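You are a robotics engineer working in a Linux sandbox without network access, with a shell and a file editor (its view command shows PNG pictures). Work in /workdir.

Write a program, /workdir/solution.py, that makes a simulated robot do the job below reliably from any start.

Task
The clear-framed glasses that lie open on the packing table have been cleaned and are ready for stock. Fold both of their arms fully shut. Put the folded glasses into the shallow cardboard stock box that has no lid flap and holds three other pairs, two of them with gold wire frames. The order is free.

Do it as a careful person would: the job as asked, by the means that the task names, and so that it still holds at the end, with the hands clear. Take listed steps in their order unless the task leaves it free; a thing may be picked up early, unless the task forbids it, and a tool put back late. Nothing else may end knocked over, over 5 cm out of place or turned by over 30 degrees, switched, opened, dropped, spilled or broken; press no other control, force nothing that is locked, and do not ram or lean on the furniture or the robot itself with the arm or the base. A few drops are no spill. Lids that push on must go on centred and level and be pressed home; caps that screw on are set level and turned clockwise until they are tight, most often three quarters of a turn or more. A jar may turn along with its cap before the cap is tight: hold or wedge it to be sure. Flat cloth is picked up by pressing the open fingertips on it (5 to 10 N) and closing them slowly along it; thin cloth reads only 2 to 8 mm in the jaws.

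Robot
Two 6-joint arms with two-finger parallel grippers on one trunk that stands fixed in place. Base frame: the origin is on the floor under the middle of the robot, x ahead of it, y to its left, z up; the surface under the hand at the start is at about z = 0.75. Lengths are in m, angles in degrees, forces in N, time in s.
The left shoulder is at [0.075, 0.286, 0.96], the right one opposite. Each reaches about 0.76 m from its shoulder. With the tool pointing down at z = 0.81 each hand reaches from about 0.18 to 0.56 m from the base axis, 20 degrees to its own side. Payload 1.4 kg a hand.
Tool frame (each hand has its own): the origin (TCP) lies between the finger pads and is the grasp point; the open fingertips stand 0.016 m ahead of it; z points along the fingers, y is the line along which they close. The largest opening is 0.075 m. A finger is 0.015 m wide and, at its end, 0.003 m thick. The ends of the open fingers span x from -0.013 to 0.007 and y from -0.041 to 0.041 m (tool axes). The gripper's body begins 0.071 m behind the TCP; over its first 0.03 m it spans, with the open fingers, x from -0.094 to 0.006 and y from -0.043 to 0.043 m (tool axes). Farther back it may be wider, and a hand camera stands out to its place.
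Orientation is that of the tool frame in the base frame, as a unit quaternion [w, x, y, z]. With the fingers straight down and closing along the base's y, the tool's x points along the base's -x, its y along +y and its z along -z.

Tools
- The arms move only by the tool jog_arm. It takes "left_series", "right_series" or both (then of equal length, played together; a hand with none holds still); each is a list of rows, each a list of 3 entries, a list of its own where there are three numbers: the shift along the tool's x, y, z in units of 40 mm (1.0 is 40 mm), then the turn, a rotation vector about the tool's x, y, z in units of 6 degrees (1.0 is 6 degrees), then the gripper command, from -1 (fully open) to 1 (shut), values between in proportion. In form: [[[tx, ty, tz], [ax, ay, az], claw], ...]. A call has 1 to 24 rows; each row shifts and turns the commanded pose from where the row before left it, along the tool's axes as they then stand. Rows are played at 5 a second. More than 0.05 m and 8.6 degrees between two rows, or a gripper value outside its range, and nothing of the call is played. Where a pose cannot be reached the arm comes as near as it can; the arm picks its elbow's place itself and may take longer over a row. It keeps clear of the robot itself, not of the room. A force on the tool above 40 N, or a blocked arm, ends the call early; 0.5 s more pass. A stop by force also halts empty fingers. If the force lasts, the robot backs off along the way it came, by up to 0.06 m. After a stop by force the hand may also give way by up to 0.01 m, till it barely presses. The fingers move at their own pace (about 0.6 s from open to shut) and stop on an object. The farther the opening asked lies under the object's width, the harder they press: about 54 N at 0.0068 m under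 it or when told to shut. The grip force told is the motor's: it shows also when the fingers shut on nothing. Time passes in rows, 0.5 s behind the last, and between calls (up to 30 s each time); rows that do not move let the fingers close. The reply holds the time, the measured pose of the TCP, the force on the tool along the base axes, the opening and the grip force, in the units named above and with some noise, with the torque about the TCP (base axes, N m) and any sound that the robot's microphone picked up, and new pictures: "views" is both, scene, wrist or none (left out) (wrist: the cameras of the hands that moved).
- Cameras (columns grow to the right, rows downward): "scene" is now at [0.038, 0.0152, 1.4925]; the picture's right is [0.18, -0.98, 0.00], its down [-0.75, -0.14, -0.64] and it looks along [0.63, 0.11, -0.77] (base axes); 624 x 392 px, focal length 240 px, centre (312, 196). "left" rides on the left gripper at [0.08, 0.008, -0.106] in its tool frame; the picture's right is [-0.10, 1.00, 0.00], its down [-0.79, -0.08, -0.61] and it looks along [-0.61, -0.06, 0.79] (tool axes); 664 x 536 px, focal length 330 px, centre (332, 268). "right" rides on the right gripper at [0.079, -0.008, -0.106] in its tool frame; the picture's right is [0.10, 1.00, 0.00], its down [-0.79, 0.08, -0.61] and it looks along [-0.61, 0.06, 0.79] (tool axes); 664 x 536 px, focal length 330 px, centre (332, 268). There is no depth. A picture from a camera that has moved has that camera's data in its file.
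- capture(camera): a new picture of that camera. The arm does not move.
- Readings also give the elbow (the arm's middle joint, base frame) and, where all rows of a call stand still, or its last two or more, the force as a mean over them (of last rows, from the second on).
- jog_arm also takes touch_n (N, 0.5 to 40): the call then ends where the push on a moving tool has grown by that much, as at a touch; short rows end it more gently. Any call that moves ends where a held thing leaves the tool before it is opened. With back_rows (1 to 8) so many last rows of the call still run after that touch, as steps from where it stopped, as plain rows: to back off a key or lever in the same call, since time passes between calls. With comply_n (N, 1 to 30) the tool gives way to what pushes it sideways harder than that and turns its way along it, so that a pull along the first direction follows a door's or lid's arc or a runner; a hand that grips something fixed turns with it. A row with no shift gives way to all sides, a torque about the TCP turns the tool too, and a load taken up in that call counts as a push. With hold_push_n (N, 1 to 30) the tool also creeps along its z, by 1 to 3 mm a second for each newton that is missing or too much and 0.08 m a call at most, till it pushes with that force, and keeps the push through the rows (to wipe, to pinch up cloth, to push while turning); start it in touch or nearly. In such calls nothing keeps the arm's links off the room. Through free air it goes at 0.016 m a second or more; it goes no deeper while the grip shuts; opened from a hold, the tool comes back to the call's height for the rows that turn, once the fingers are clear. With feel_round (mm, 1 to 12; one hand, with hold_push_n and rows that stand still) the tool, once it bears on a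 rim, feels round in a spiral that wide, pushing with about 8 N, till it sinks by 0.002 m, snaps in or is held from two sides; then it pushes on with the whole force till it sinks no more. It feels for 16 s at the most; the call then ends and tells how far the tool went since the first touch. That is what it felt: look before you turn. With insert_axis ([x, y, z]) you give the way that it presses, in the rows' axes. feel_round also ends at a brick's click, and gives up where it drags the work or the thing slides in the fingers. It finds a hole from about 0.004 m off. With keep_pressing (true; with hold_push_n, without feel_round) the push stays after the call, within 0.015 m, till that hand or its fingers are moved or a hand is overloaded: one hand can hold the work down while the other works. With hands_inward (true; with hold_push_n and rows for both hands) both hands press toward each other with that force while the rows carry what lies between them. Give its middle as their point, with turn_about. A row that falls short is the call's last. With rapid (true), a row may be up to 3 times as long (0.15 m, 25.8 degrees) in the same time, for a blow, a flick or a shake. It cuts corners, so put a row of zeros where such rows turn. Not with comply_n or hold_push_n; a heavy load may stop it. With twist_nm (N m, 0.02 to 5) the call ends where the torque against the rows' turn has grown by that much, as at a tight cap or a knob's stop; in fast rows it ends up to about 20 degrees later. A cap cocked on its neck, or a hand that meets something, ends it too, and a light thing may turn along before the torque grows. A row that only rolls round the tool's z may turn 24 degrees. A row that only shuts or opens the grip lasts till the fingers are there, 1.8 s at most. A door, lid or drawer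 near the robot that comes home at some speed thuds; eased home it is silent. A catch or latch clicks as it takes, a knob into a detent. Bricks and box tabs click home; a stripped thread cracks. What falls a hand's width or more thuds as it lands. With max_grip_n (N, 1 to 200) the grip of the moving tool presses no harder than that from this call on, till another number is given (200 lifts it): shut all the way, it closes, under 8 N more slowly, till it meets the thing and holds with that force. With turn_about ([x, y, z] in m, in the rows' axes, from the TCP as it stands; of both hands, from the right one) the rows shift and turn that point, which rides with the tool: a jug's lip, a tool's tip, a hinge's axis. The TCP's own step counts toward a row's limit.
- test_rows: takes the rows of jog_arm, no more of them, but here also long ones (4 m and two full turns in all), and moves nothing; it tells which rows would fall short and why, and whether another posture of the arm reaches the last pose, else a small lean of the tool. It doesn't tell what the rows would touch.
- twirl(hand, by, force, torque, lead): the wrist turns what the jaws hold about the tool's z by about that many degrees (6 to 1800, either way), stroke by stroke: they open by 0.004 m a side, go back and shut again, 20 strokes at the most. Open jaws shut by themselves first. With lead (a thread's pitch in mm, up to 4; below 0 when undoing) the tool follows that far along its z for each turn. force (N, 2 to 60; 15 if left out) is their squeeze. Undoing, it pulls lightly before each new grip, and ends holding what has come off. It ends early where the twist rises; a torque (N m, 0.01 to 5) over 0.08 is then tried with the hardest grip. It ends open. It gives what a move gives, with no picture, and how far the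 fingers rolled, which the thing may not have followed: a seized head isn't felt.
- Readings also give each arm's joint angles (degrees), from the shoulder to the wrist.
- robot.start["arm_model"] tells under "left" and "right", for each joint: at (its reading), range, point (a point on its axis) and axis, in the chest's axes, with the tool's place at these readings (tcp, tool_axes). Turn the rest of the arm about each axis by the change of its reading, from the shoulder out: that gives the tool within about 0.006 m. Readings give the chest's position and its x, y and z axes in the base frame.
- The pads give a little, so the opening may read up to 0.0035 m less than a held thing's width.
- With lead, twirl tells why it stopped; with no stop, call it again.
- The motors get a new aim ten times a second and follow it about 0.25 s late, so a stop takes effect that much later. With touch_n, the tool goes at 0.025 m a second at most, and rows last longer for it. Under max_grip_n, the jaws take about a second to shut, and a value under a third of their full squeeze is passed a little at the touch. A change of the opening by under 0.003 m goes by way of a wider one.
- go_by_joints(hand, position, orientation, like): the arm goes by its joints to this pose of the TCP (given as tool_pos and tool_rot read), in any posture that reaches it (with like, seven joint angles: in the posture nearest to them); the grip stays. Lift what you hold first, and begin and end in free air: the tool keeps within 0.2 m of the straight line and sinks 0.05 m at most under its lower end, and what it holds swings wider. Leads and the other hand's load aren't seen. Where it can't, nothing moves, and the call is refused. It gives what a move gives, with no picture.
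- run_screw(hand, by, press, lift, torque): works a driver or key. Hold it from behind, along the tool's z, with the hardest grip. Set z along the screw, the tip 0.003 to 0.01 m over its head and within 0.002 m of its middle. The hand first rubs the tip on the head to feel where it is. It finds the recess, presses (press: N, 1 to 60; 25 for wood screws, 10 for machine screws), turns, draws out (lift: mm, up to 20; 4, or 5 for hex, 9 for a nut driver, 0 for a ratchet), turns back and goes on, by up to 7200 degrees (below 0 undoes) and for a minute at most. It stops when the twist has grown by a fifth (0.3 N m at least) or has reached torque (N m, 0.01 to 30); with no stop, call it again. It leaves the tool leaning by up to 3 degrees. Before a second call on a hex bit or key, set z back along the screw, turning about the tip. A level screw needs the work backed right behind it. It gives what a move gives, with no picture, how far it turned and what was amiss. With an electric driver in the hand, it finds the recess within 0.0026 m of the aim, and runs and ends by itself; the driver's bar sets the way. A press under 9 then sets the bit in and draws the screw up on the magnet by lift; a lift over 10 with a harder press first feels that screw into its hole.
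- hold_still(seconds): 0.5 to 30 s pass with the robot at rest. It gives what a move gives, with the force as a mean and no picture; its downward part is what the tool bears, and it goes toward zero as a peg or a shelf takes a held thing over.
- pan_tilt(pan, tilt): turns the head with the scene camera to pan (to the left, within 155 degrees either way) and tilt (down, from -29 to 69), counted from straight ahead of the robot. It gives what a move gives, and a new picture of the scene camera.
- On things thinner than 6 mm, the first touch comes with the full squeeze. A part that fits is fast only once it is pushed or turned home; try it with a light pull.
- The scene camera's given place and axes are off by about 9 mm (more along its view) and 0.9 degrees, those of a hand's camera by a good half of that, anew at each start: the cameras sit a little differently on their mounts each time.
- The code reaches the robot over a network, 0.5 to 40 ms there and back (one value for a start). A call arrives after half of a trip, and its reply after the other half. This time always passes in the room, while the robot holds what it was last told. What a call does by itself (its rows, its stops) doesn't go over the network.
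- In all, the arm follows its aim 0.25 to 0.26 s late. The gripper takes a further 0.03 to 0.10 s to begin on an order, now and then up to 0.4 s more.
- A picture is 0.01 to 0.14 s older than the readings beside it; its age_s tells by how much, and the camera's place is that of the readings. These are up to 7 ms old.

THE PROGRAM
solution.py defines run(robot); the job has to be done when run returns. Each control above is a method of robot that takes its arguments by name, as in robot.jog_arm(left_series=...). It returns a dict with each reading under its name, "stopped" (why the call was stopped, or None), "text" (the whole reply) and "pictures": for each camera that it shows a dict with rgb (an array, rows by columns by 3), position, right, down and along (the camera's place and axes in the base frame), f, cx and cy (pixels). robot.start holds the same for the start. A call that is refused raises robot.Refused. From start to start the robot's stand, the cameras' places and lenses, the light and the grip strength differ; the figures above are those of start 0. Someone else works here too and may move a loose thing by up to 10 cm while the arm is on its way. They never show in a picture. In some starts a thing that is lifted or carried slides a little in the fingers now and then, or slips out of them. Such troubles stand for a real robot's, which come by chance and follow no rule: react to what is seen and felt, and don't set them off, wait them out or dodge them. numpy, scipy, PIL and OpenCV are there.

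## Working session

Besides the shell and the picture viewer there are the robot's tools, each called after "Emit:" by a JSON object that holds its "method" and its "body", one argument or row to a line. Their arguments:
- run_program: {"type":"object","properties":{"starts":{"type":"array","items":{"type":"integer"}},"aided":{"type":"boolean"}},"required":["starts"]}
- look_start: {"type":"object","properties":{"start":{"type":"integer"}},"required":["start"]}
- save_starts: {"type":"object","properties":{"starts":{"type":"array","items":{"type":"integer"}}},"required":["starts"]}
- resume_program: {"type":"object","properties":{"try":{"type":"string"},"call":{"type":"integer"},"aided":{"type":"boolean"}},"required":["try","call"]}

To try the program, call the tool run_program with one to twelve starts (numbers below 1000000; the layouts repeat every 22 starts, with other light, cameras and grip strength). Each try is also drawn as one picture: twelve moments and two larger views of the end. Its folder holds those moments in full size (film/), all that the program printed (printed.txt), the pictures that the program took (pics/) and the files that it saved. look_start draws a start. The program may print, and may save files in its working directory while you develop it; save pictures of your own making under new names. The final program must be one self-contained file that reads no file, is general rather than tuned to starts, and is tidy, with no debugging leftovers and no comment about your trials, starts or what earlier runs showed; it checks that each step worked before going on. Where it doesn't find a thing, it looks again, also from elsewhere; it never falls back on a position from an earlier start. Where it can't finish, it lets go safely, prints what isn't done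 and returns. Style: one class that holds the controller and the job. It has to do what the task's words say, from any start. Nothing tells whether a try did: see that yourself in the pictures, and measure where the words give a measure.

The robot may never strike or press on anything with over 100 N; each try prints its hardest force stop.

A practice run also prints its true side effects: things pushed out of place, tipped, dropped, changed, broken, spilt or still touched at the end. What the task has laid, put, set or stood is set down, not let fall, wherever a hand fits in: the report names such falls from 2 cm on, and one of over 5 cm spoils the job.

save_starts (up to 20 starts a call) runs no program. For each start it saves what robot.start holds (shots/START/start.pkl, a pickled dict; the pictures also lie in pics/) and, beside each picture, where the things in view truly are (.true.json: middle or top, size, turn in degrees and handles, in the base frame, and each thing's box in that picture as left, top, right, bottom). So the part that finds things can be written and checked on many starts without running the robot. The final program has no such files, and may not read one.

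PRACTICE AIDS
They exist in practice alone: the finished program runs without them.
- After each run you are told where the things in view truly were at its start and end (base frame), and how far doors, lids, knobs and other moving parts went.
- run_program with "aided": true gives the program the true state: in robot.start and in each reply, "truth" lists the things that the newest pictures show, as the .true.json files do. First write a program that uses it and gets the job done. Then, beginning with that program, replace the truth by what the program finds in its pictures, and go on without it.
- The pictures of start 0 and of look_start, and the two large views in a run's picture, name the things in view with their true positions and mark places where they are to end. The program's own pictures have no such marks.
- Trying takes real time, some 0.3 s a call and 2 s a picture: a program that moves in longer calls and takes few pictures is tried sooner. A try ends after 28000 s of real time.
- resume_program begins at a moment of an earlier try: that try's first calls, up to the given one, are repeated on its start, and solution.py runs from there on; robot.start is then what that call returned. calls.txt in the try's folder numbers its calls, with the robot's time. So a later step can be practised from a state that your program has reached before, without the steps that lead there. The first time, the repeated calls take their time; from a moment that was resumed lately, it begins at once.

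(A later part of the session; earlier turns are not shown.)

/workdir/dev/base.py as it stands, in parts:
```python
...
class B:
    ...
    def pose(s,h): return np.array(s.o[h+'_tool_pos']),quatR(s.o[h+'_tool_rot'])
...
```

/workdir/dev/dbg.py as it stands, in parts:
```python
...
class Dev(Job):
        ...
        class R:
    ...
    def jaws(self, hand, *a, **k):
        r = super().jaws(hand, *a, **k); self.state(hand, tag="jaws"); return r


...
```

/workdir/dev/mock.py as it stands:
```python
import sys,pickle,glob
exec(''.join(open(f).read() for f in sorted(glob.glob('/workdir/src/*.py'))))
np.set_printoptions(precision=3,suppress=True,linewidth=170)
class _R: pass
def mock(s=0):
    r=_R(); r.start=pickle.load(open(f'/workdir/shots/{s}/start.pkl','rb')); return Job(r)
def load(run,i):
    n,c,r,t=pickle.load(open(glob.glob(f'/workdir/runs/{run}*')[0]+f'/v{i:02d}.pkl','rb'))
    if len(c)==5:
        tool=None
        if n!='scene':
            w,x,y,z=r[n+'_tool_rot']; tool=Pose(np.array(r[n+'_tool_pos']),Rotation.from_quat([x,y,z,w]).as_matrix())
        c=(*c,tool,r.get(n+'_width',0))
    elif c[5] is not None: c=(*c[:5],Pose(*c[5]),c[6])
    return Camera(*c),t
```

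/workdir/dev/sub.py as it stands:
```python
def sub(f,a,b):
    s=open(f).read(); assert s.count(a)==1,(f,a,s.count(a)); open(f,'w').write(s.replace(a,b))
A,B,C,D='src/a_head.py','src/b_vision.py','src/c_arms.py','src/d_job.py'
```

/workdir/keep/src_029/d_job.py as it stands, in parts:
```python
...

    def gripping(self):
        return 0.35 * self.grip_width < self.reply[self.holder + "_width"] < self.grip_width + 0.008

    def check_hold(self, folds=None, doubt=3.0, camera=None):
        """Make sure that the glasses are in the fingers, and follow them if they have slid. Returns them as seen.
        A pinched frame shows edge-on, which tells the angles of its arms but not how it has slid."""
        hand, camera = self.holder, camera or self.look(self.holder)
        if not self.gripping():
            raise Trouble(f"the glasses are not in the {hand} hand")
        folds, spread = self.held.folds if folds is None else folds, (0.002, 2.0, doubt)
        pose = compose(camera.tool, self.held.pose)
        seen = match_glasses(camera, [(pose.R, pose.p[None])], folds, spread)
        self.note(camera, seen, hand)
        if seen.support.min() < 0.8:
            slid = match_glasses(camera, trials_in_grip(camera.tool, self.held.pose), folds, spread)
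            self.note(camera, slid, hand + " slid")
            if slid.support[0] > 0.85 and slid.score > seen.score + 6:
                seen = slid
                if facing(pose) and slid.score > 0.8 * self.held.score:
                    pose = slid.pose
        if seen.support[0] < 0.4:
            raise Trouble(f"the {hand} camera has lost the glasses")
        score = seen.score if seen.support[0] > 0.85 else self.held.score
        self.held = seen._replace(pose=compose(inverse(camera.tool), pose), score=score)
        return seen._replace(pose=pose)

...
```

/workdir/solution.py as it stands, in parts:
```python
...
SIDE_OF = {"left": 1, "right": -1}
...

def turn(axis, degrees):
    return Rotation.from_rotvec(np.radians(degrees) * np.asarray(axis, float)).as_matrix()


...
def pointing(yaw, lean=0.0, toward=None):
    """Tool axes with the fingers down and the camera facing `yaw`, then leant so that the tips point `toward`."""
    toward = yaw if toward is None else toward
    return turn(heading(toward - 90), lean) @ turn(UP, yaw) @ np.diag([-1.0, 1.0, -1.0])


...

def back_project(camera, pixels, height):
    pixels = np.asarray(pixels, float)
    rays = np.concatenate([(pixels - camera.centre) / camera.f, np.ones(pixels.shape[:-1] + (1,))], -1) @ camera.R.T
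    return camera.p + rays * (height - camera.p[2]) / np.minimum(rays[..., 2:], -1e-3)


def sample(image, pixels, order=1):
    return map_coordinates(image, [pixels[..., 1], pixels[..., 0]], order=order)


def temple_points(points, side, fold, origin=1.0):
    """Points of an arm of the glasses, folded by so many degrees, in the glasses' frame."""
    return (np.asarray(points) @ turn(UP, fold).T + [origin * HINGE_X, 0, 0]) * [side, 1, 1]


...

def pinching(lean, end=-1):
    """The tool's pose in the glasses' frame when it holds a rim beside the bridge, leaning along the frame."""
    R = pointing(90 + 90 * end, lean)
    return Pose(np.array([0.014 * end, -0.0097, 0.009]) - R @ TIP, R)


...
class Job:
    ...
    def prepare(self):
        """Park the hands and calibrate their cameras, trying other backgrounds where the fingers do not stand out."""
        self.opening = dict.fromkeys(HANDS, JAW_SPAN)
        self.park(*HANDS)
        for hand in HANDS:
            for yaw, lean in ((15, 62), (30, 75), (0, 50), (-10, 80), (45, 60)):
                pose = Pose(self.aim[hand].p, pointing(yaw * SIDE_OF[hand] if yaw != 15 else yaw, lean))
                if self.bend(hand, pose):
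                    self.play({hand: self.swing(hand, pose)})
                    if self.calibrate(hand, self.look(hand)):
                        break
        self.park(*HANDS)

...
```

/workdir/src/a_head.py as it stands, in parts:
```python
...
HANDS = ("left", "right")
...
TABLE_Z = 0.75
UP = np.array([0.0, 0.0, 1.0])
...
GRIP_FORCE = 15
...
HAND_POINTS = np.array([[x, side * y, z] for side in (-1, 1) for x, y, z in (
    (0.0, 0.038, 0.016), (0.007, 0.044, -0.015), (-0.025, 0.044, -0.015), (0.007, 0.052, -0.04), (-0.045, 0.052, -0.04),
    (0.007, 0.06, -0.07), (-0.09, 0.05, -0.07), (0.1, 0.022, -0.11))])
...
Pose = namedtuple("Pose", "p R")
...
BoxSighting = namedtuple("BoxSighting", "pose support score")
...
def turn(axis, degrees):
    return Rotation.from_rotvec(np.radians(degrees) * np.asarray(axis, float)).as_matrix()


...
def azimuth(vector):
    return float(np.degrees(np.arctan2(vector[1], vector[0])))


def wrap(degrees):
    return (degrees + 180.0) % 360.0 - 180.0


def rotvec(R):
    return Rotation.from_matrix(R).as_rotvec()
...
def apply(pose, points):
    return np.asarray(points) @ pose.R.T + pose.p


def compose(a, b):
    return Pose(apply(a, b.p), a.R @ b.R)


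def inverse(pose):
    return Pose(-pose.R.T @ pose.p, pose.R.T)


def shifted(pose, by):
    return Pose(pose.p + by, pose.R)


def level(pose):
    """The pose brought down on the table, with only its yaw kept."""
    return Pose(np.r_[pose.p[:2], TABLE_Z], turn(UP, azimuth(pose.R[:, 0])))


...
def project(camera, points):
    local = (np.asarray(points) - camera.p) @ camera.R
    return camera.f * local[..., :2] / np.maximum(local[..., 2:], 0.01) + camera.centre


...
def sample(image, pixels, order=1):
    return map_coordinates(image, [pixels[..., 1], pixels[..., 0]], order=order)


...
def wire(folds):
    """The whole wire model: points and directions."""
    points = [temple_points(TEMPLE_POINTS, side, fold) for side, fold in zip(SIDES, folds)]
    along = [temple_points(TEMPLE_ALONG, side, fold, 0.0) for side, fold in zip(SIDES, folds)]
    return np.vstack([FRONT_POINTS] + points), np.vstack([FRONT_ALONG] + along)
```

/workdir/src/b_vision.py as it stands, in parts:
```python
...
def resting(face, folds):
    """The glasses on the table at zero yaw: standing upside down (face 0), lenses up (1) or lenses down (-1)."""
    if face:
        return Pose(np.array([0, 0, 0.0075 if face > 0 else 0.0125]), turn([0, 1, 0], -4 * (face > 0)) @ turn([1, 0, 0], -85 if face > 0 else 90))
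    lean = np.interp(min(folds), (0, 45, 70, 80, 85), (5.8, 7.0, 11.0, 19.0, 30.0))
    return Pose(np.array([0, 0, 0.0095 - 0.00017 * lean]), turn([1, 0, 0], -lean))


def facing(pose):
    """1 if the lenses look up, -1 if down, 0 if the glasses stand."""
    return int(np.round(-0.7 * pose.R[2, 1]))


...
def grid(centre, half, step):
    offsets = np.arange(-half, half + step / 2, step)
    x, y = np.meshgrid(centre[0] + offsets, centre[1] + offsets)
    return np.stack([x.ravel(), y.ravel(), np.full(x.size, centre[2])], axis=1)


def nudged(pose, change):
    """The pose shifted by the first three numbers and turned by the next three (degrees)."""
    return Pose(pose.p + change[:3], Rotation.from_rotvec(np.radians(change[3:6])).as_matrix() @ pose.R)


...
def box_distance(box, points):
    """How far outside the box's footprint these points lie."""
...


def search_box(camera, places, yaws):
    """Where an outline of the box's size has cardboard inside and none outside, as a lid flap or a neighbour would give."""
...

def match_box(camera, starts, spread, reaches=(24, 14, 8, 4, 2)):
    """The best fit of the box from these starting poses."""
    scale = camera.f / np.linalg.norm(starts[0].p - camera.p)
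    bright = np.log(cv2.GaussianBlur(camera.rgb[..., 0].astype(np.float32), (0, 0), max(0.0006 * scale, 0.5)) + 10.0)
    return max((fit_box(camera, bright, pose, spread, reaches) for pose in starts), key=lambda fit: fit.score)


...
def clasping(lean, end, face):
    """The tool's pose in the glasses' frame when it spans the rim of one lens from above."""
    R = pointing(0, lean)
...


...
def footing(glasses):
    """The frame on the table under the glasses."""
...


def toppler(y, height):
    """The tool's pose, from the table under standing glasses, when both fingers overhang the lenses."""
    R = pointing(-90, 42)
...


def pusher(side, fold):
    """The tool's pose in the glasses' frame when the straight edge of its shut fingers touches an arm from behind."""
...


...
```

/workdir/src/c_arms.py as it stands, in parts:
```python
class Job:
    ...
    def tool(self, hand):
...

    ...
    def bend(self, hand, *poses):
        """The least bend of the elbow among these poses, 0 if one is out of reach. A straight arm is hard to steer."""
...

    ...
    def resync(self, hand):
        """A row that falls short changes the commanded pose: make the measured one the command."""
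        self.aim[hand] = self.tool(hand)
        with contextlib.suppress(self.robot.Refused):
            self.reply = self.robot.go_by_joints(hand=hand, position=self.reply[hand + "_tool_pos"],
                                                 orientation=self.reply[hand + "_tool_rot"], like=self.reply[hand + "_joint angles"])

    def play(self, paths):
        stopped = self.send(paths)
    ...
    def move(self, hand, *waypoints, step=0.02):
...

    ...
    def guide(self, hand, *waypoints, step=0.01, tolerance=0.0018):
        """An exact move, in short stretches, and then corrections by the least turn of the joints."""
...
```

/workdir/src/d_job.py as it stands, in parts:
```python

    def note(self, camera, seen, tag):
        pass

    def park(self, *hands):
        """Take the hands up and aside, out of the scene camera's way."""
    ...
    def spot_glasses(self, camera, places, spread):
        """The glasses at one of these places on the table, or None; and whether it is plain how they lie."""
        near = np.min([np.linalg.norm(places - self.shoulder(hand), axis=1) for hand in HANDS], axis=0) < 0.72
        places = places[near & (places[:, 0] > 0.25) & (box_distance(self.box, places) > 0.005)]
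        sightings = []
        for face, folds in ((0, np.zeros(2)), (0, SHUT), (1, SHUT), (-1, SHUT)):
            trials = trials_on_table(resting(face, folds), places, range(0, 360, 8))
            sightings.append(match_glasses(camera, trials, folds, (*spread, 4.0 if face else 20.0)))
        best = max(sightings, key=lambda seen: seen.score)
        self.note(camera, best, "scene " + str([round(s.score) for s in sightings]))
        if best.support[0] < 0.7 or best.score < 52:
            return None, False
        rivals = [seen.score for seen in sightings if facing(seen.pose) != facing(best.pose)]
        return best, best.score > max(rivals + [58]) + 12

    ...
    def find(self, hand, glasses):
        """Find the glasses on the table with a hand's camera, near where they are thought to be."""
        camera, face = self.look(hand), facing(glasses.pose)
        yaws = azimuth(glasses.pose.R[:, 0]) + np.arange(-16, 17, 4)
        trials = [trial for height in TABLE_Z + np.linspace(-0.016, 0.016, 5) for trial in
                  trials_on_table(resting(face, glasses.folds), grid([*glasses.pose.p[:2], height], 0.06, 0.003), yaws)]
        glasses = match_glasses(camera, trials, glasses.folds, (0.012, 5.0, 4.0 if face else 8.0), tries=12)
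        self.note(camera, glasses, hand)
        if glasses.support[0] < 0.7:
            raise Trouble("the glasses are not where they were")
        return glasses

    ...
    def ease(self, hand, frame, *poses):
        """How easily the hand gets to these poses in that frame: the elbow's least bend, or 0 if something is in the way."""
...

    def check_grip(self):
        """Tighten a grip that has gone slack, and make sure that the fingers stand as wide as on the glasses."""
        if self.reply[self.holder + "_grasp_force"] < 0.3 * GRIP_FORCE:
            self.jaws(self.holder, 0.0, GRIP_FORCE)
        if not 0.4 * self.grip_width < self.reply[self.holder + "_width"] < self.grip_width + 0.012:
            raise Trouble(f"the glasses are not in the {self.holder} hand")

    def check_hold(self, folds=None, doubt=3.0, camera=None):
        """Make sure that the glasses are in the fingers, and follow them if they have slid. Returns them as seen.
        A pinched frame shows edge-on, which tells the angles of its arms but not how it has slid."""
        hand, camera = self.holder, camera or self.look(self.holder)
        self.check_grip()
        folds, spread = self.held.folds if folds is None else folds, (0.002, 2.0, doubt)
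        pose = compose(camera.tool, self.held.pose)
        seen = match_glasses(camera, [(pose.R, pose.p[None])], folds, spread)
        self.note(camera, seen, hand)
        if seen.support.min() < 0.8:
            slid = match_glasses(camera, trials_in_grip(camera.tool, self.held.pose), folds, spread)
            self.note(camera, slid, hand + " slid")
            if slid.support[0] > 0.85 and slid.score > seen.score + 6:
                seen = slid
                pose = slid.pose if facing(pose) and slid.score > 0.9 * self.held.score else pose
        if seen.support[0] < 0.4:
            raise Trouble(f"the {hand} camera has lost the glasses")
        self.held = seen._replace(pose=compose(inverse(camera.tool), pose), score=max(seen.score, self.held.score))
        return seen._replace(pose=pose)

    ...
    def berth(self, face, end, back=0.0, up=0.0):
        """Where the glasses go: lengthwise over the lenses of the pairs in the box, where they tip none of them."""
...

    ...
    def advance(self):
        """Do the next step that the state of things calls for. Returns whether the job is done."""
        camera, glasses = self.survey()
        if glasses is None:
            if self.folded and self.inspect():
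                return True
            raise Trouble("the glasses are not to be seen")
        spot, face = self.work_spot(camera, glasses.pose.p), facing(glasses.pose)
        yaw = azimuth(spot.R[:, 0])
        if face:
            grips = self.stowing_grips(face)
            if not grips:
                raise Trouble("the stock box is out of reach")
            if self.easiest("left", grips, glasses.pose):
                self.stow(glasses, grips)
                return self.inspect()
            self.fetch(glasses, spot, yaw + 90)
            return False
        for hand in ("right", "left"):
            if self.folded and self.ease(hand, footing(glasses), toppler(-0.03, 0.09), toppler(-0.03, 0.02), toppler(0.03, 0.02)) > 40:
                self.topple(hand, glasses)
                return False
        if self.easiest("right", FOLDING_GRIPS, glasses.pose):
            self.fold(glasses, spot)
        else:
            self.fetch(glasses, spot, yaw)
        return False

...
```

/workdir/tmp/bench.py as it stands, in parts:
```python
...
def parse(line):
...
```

```bash
cd /workdir && mkdir -p keep/src_037 && cp src/*.py keep/src_037/ && python3 - <<'E'
import re
exec(open('dev/sub.py').read())
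s=open(D).read()
s=s.replace('''
    def note(self, camera, seen, tag):
        pass
''','')
s=re.sub(r'\n *self\.note\(.*\)(?=\n)','',s)
open(D,'w').write(s)
for f in (A,B,C,D):
    s=open(f).read()
    s=s.replace('trials','guesses').replace('trial ','guess ').replace('[trial for','[guess for')
    s=re.sub(r'\bstarts\b','guesses',s)
    open(f,'w').write(s)
sub(D,'''    def check_grip(self):
        """Tighten a grip that has gone slack, and make sure that the fingers stand as wide as on the glasses."""
        if self.reply[self.holder + "_grasp_force"] < 0.3 * GRIP_FORCE:
            self.jaws(self.holder, 0.0, GRIP_FORCE)
        if not 0.4 * self.grip_width < self.reply[self.holder + "_width"] < self.grip_width + 0.012:
            raise Trouble''','''    def gripping(self):
        """Tighten a grip that has gone slack. Do the fingers stand as wide as on the glasses?"""
        if self.reply[self.holder + "_grasp_force"] < 0.3 * GRIP_FORCE:
            self.jaws(self.holder, 0.0, GRIP_FORCE)
        return 0.4 * self.grip_width < self.reply[self.holder + "_width"] < self.grip_width + 0.012

    def check_grip(self):
        if not self.gripping():
            raise Trouble''')
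sub(D,'''        self.check_grip()
        self.move(self.holder, self.tool(self.holder))
''','''        if not self.gripping():
            return
        self.move(self.holder, self.tool(self.holder))
''')
sub(D,'''        sightings = []
        for face, folds in''','''        if len(places) == 0:
            return None, False
        sightings = []
        for face, folds in''')
E
cat > src/e_run.py <<'E'


def run(robot):
    Job(robot).run()
E
python3 -m black --version 2>&1 | head -1; cat src/*.py | awk 'length>120{print NR": "$0}'
```

```text
python3.13: No module named black
170:         return Pose(np.array([0, 0, 0.0075 if face > 0 else 0.0125]), turn([0, 1, 0], -4 * (face > 0)) @ turn([1, 0, 0], -85 if face > 0 else 90))
301:     best = max(fits, key=lambda fit: fit.score + 100 * sample(lines, project(camera, apply(fit.pose, wire(fit.folds)[0]))).mean())
346:     """Where an outline of the box's size has cardboard inside and none outside, as a lid flap or a neighbour would give."""
389:     return BoxSighting(nudged(pose, x * doubt), usable.sum() / max(shown.sum(), 50), usable.sum() - (shown & ~usable).sum())
426:     return Pose(glasses.pose.p - resting(facing(glasses.pose), glasses.folds).p, turn(UP, azimuth(glasses.pose.R[:, 0])))
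513:         count = int(max(np.linalg.norm(goal.p - start.p) / step, np.degrees(np.linalg.norm(spin)) / min(8, 400 * step))) + 1
570:                                                  orientation=self.reply[hand + "_tool_rot"], like=self.reply[hand + "_joint angles"])
687:         box = match_box(camera, search_box(camera, grid([0.6, 0.1, TABLE_Z], 0.32, 0.008), range(-135, 45, 6)), (0.003, 1.0))
718:                 return seen and seen._replace(pose=compose(level(footing(seen)), resting(facing(seen.pose), seen.folds)))
743:                   guesses_on_table(resting(face, glasses.folds), grid([*glasses.pose.p[:2], height], 0.06, 0.003), yaws)]
759:         guesses = [shifted(self.box, shift) for height in (-0.012, 0, 0.012) for shift in grid(height * UP, 0.045, 0.015)]
767:         guesses = [shifted(self.box, shift) for height in (-0.006, 0, 0.006) for shift in grid(height * UP, 0.006, 0.006)]
782:             return np.linalg.norm(spot.p - near) + clutter + 5 * crowding + 2 * max(0.0, np.linalg.norm(spot.p - shoulder) - 0.55)
792:         """How easily the hand gets to these poses in that frame: the elbow's least bend, or 0 if something is in the way."""
796:         if (box_distance(self.box, low) < 0.006).any() or points[:, HAND_POINTS[:, 2] < -0.05, 2].min() < TABLE_Z + 0.02:
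858:         self.guide(self.holder, *[compose(pose, inverse(self.held.pose)) for pose in poses], step=step, tolerance=0.0025)
873:         self.move(hand, shifted(self.aim[hand], 0.05 * back), shifted(self.aim[hand], 0.05 * back + 0.025 * UP), step=0.012)
881:         for twist, flip, hand in itertools.product((0, 20, -20, 40, -40, 70, -70, 100, -100), (0, 180 * abs(face)), HANDS):
922:             self.guide("left", *[compose(glasses.pose, pusher(side, fold)) for fold in np.r_[np.arange(at, aim, 7)[1:], aim]],
930:         self.move("left", *[compose(glasses.pose, shifted(pusher(side, at), away)) for away in ([0, 0.025, 0], [0, 0.07, 0.04])], step=0.015)
933:         """Hold the frame at the work spot; fold the right arm, which has to lie under the other, and then the left one."""
986:         bends = {(lean, end): self.bend("left", *[compose(self.berth(face, end, 0, up), clasping(lean, end, face)) for up in (0, 0.05)])
1044:             if self.folded and self.ease(hand, footing(glasses), toppler(-0.03, 0.09), toppler(-0.03, 0.02), toppler(0.03, 0.02)) > 40:
1101:         print("Not done: the glasses are " + ("folded, but " if self.folded else "not folded and ") + "not seen in the stock box.")
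```

```bash
cd /workdir && python3 - <<'E'
exec(open('dev/sub.py').read())
sub(B,'''        return Pose(np.array([0, 0, 0.0075 if face > 0 else 0.0125]), turn([0, 1, 0], -4 * (face > 0)) @ turn([1, 0, 0], -85 if face > 0 else 90))
''','''        return Pose(0.0075 * UP, turn([0, 1, 0], -4) @ turn([1, 0, 0], -85))
    if face < 0:
        return Pose(0.0125 * UP, turn([1, 0, 0], 90))
''') if False else None
import glob
def subany(a,b):
    fs=[f for f in (A,B,C,D) if a in open(f).read()]
    assert len(fs)==1,(a,fs); sub(fs[0],a,b)
subany('''    if face:
        return Pose(np.array([0, 0, 0.0075 if face > 0 else 0.0125]), turn([0, 1, 0], -4 * (face > 0)) @ turn([1, 0, 0], -85 if face > 0 else 90))
''','''    if face > 0:
        return Pose(0.0075 * UP, turn([0, 1, 0], -4) @ turn([1, 0, 0], -85))
    if face < 0:
        return Pose(0.0125 * UP, turn([1, 0, 0], 90))
''')
subany('''    best = max(fits, key=lambda fit: fit.score + 100 * sample(lines, project(camera, apply(fit.pose, wire(fit.folds)[0]))).mean())
''','''    paleness = [sample(lines, project(camera, apply(fit.pose, wire(fit.folds)[0]))).mean() for fit in fits]
    best = fits[np.argmax([fit.score + 100 * pale for fit, pale in zip(fits, paleness)])]
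''')
subany('''"""Where an outline of the box's size has cardboard inside and none outside, as a lid flap or a neighbour would give."""''',
 '''"""Poses at which an outline of the box's size has cardboard inside and none outside: no flap, no larger box."""''')
subany('''    return BoxSighting(nudged(pose, x * doubt), usable.sum() / max(shown.sum(), 50), usable.sum() - (shown & ~usable).sum())
''','''    support, score = usable.sum() / max(shown.sum(), 50), usable.sum() - (shown & ~usable).sum()
    return BoxSighting(nudged(pose, x * doubt), support, score)
''')
subany('''    return Pose(glasses.pose.p - resting(facing(glasses.pose), glasses.folds).p, turn(UP, azimuth(glasses.pose.R[:, 0])))
''','''    rest = resting(facing(glasses.pose), glasses.folds)
    return Pose(glasses.pose.p - rest.p, turn(UP, azimuth(glasses.pose.R[:, 0])))
''')
subany('''        count = int(max(np.linalg.norm(goal.p - start.p) / step, np.degrees(np.linalg.norm(spin)) / min(8, 400 * step))) + 1
''','''        distance, angle = np.linalg.norm(goal.p - start.p), np.degrees(np.linalg.norm(spin))
        count = int(max(distance / step, angle / min(8, 400 * step))) + 1
''')
subany('''            self.reply = self.robot.go_by_joints(hand=hand, position=self.reply[hand + "_tool_pos"],
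                                                 orientation=self.reply[hand + "_tool_rot"], like=self.reply[hand + "_joint angles"])
''','''            self.reply = self.robot.go_by_joints(
                hand=hand, position=self.reply[hand + "_tool_pos"], orientation=self.reply[hand + "_tool_rot"],
                like=self.reply[hand + "_joint angles"])
''')
subany('''        box = match_box(camera, search_box(camera, grid([0.6, 0.1, TABLE_Z], 0.32, 0.008), range(-135, 45, 6)), (0.003, 1.0))
''','''        guesses = search_box(camera, grid([0.6, 0.1, TABLE_Z], 0.32, 0.008), range(-135, 45, 6))
        box = match_box(camera, guesses, (0.003, 1.0))
''')
subany('''                return seen and seen._replace(pose=compose(level(footing(seen)), resting(facing(seen.pose), seen.folds)))
        return None
''','''                if seen is None:
                    break
                return seen._replace(pose=compose(level(footing(seen)), resting(facing(seen.pose), seen.folds)))
        return None
''')
subany('''        guesses = [guess for height in TABLE_Z + np.linspace(-0.016, 0.016, 5) for guess in
                  guesses_on_table(resting(face, glasses.folds), grid([*glasses.pose.p[:2], height], 0.06, 0.003), yaws)]
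''','''        rest, places = resting(face, glasses.folds), grid([*glasses.pose.p[:2], TABLE_Z], 0.06, 0.003)
        guesses = [guess for height in np.linspace(-0.016, 0.016, 5)
                   for guess in guesses_on_table(rest, places + height * UP, yaws)]
''')
subany('''        guesses = [shifted(self.box, shift) for height in (-0.012, 0, 0.012) for shift in grid(height * UP, 0.045, 0.015)]
        box = match_box(camera, guesses, (0.015, 3.0))
''','''        box = match_box(camera, guesses_around(self.box, 0.045, 0.015, 0.012), (0.015, 3.0))
''')
subany('''        guesses = [shifted(self.box, shift) for height in (-0.006, 0, 0.006) for shift in grid(height * UP, 0.006, 0.006)]
        box = match_box(camera, guesses, (0.004, 1.2), (8, 5, 3, 2))
''','''        box = match_box(camera, guesses_around(self.box, 0.006, 0.006, 0.006), (0.004, 1.2), (8, 5, 3, 2))
''')
subany('''def match_box(''','''def guesses_around(box, half, step, rise):
    """The box's pose shifted over a grid, at its height and by `rise` above and below it."""
    return [shifted(box, shift) for height in (-rise, 0, rise) for shift in grid(height * UP, half, step)]


def match_box(''')
subany('''            return np.linalg.norm(spot.p - near) + clutter + 5 * crowding + 2 * max(0.0, np.linalg.norm(spot.p - shoulder) - 0.55)
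''','''            stretch = max(0.0, np.linalg.norm(spot.p - shoulder) - 0.55)
            return np.linalg.norm(spot.p - near) + clutter + 5 * crowding + 2 * stretch
''')
subany('''"""How easily the hand gets to these poses in that frame: the elbow's least bend, or 0 if something is in the way."""''',
 '''"""How easily the hand gets to these poses in that frame: the elbow's least bend, or 0 if it is blocked."""''')
subany('''        if (box_distance(self.box, low) < 0.006).any() or points[:, HAND_POINTS[:, 2] < -0.05, 2].min() < TABLE_Z + 0.02:
''','''        body = points[:, HAND_POINTS[:, 2] < -0.05]
        if (box_distance(self.box, low) < 0.006).any() or body[..., 2].min() < TABLE_Z + 0.02:
''')
subany('''        self.guide(self.holder, *[compose(pose, inverse(self.held.pose)) for pose in poses], step=step, tolerance=0.0025)
''','''        """Move the held glasses through these poses."""
        waypoints = [compose(pose, inverse(self.held.pose)) for pose in poses]
        self.guide(self.holder, *waypoints, step=step, tolerance=0.0025)
''')
subany('''        self.move(hand, shifted(self.aim[hand], 0.05 * back), shifted(self.aim[hand], 0.05 * back + 0.025 * UP), step=0.012)
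''','''        clear = shifted(self.aim[hand], 0.05 * back)
        self.move(hand, clear, shifted(clear, 0.025 * UP), step=0.012)
''')
subany('''        for twist, flip, hand in itertools.product((0, 20, -20, 40, -40, 70, -70, 100, -100), (0, 180 * abs(face)), HANDS):
''','''        twists = (0, 20, -20, 40, -40, 70, -70, 100, -100)
        for twist, flip, hand in itertools.product(twists, (0, 180 * abs(face)), HANDS):
''')
subany('''            self.guide("left", *[compose(glasses.pose, pusher(side, fold)) for fold in np.r_[np.arange(at, aim, 7)[1:], aim]],
                       tolerance=0.003)
''','''            arc = [compose(glasses.pose, pusher(side, fold)) for fold in np.r_[np.arange(at, aim, 7)[1:], aim]]
            self.guide("left", *arc, tolerance=0.003)
''')
subany('''        self.move("left", *[compose(glasses.pose, shifted(pusher(side, at), away)) for away in ([0, 0.025, 0], [0, 0.07, 0.04])], step=0.015)
''','''        way_out = [compose(glasses.pose, shifted(pusher(side, at), away)) for away in ([0, 0.025, 0], [0, 0.07, 0.04])]
        self.move("left", *way_out, step=0.015)
''')
subany('''"""Hold the frame at the work spot; fold the right arm, which has to lie under the other, and then the left one."""''',
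 '''"""Hold the frame at the work spot; fold the right arm, which has to lie under the other, then the left one."""''')
subany('''        bends = {(lean, end): self.bend("left", *[compose(self.berth(face, end, 0, up), clasping(lean, end, face)) for up in (0, 0.05)])
                 for lean in (32, 38, 44, 48) for end in (1, -1)}
''','''        bends = {}
        for lean, end in itertools.product((32, 38, 44, 48), (1, -1)):
            poses = [compose(self.berth(face, end, 0, up), clasping(lean, end, face)) for up in (0, 0.05)]
            bends[lean, end] = self.bend("left", *poses)
''')
subany('''        for hand in ("right", "left"):
            if self.folded and self.ease(hand, footing(glasses), toppler(-0.03, 0.09), toppler(-0.03, 0.02), toppler(0.03, 0.02)) > 40:
''','''        nudge = toppler(-0.03, 0.09), toppler(-0.03, 0.02), toppler(0.03, 0.02)
        for hand in ("right", "left"):
            if self.folded and self.ease(hand, footing(glasses), *nudge) > 40:
''')
subany('''        print("Not done: the glasses are " + ("folded, but " if self.folded else "not folded and ") + "not seen in the stock box.")''',
'''        state = "folded, but" if self.folded else "not folded, and"
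        print(f"Not done: the glasses are {state} not seen in the stock box.")''')
subany('''def wrap(degrees):
    return (degrees + 180.0) % 360.0 - 180.0


''','')
E
grep -n 'wrap(' src/*.py; cat src/*.py > tmp/final.py; awk 'length>120{print NR": "$0}' tmp/final.py; python3 - <<'E'
import ast,re
s=open('/workdir/tmp/final.py').read(); t=ast.parse(s)
names=[n.name for n in ast.walk(t) if isinstance(n,(ast.FunctionDef,))]+[x.id for n in t.body if isinstance(n,ast.Assign) for tt in n.targets for x in ast.walk(tt) if isinstance(x,ast.Name)]
print([n for n in names if len(re.findall(r'\b'+n+r'\b',s))<2])
E
sed -n 1,20p tmp/final.py; grep -n -B4 -A2 'def park' tmp/final.py;  grep -n -B4 -A2 '^class Job' tmp/final.py; grep -n -B4 -A2 '^def visible' tmp/final.py;  tail -22 tmp/final.py
```

```text
['back_project', '__init__']
"""Fold the clear-framed glasses and put them into the open stock box."""
import contextlib
import itertools
from collections import namedtuple

import cv2
import numpy as np
from scipy.ndimage import map_coordinates
from scipy.optimize import least_squares
from scipy.spatial.transform import Rotation

HANDS = ("left", "right")
SIDE_OF = {"left": 1, "right": -1}
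TABLE_Z = 0.75
UP = np.array([0.0, 0.0, 1.0])
JAW_SPAN = 0.075
GRIP_FORCE = 15
JOINTS = [0, 1, 3, 4, 5, 6]
JOINT_LAG = np.array([0.18, 0.68, 0.3, 0.15, 0.22, 0.2])    # degrees that a moving joint trails its command
EASY_BEND, LEAST_BEND = 48.0, 30.0      # degrees of the elbow: a straighter arm is hard to steer
669-            return False
670-        self.mount[hand] = Pose(mounted(fit).p, mounted(fit).R)
671-        return True
672-
673:    def park(self, *hands):
674-        """Take the hands up and aside, out of the scene camera's way."""
675-        self.play({hand: self.swing(hand, Pose(np.array([0.36, 0.40 * SIDE_OF[hand], 1.12]), pointing(15, 62)))
449-STANDBY = Pose(np.array([0, 0.17, 0.09]), pointing(-90, 50, -90))
450-FOLDING_GRIPS = [pinching(lean) for lean in (15, 20, 25, 30)]
451-
452-
453:class Job:
454-    def __init__(self, robot):
455-        self.robot = robot
174-    """1 if the lenses look up, -1 if down, 0 if the glasses stand."""
175-    return int(np.round(-0.7 * pose.R[2, 1]))
176-
177-
178:def visible(camera, points):
179-    """Which points are in the picture and not behind the fingers that the camera rides on."""
180-    pixels = project(camera, points)
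        for hand in sorted(HANDS, key=lambda hand: hand == self.holder):
            if hand == self.holder:
                if not self.attempt(self.give_back):
                    self.attempt(self.give_back)
                self.attempt(self.let_go)
            self.attempt(self.retreat, hand)

    def run(self):
        for step in [self.prepare] + [self.advance] * 14:
            try:
                if step():
                    print("The glasses are folded and lie in the stock box.")
                    return
            except Trouble as trouble:
                print(f"Trouble: {trouble}.")
                self.recover()
        state = "folded, but" if self.folded else "not folded, and"
        print(f"Not done: the glasses are {state} not seen in the stock box.")


def run(robot):
    Job(robot).run()
```

```bash
cd /workdir && python3 - <<'E'
exec(open('dev/sub.py').read())
s=open(A).read()
a=s.index('def back_project'); b=s.index('def sample(')
s=s[:a]+s[b:]
open(A,'w').write(s)
sub(A,'''"""Fold the clear-framed glasses and put them into the open stock box."""
''','''"""Fold the clear-framed glasses and put them into the open stock box.

The right hand pinches the frame while the left fingertips push the arms shut. The folded pair is set down and tipped
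onto its arms; the left hand then takes it across the rim of one lens and lays it into the box. The arms' readings are
too coarse for this, so the hands are steered by wire models of the glasses and the box, fitted to their own pictures.
"""
''')
sub(A,'''def turn(axis, degrees):''','''# -------------------------------------------------------------------- geometry

def turn(axis, degrees):''')
sub(A,'''def temple_points(''','''# -------------------------------------------------------------------- the model of the glasses

def temple_points(''')
sub(B,'''def visible(camera''','''# -------------------------------------------------------------------- seeing

def visible(camera''')
sub(B,'''def pinching(''','''# -------------------------------------------------------------------- grips and pushes

def pinching(''')
sub(C,'''class Job:
''','''class Job:
    """The controller of both arms, and the job that it does with them."""

''')
sub(D,'''    def park(self, *hands):''','''    # ---------------------------------------------------------------- getting ready

    def park(self, *hands):''')
sub(D,'''            for yaw, lean in ((15, 62), (30, 75), (0, 50), (-10, 80), (45, 60)):
                pose = Pose(self.aim[hand].p, pointing(yaw * SIDE_OF[hand] if yaw != 15 else yaw, lean))
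''','''            for outward, lean in ((0, 62), (15, 75), (-15, 50), (-25, 80), (35, 60)):
                pose = Pose(self.aim[hand].p, pointing(15 + outward * SIDE_OF[hand], lean))
''')
s=open('dev/dbg.py').read()
s=s.replace('''def run(robot):
    j = Dev(robot)
''','''def _wrap(f):
    def g(cam, *a, **k):
        import sys
        r = f(cam, *a, **k); fr = sys._getframe(1); who = fr.f_code.co_name
        name = "scene" if cam.tool is None else fr.f_locals.get("hand", "left")
        tag = name + " box" if len(r) == 3 else {"spot_glasses": f"scene face{facing(r.pose)}", "inspect": "inspect"}.get(who, name)
        _J[0].note(cam, r, tag); return r
    return g
_J = []
match_glasses, match_box = _wrap(match_glasses), _wrap(match_box)


def run(robot):
    j = Dev(robot); _J.append(j)
''')
open('dev/dbg.py','w').write(s)
E
cat src/*.py > solution.py && awk 'length>120' solution.py; python3 - <<'E'
exec(open('/workdir/dev/mock.py').read())
j=mock(0)
for h in HANDS: print([round(j.bend(h,Pose(np.array([0.36, 0.40 * SIDE_OF[h], 1.12]), pointing(15+o*SIDE_OF[h], l)))) for o,l in ((0, 62), (15, 75), (-15, 50), (-25, 80), (35, 60))])
E
grep -h calib runs/03[04]_*/log.txt | awk '{print $1,$3,$4}' | sort | uniq -c; grep -n -i -E 'trial|start [0-9]|debug|run [0-9]' solution.py; wc -l solution.py
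```

```text
[115, 129, 98, 130, 105]
[107, 127, 84, 98, 112]
     12 [1] left True
     12 [2] right True
1137 solution.py
```

```bash
cd /workdir && cp solution.py keep/final_v1.py
```

```text
(no output)
```

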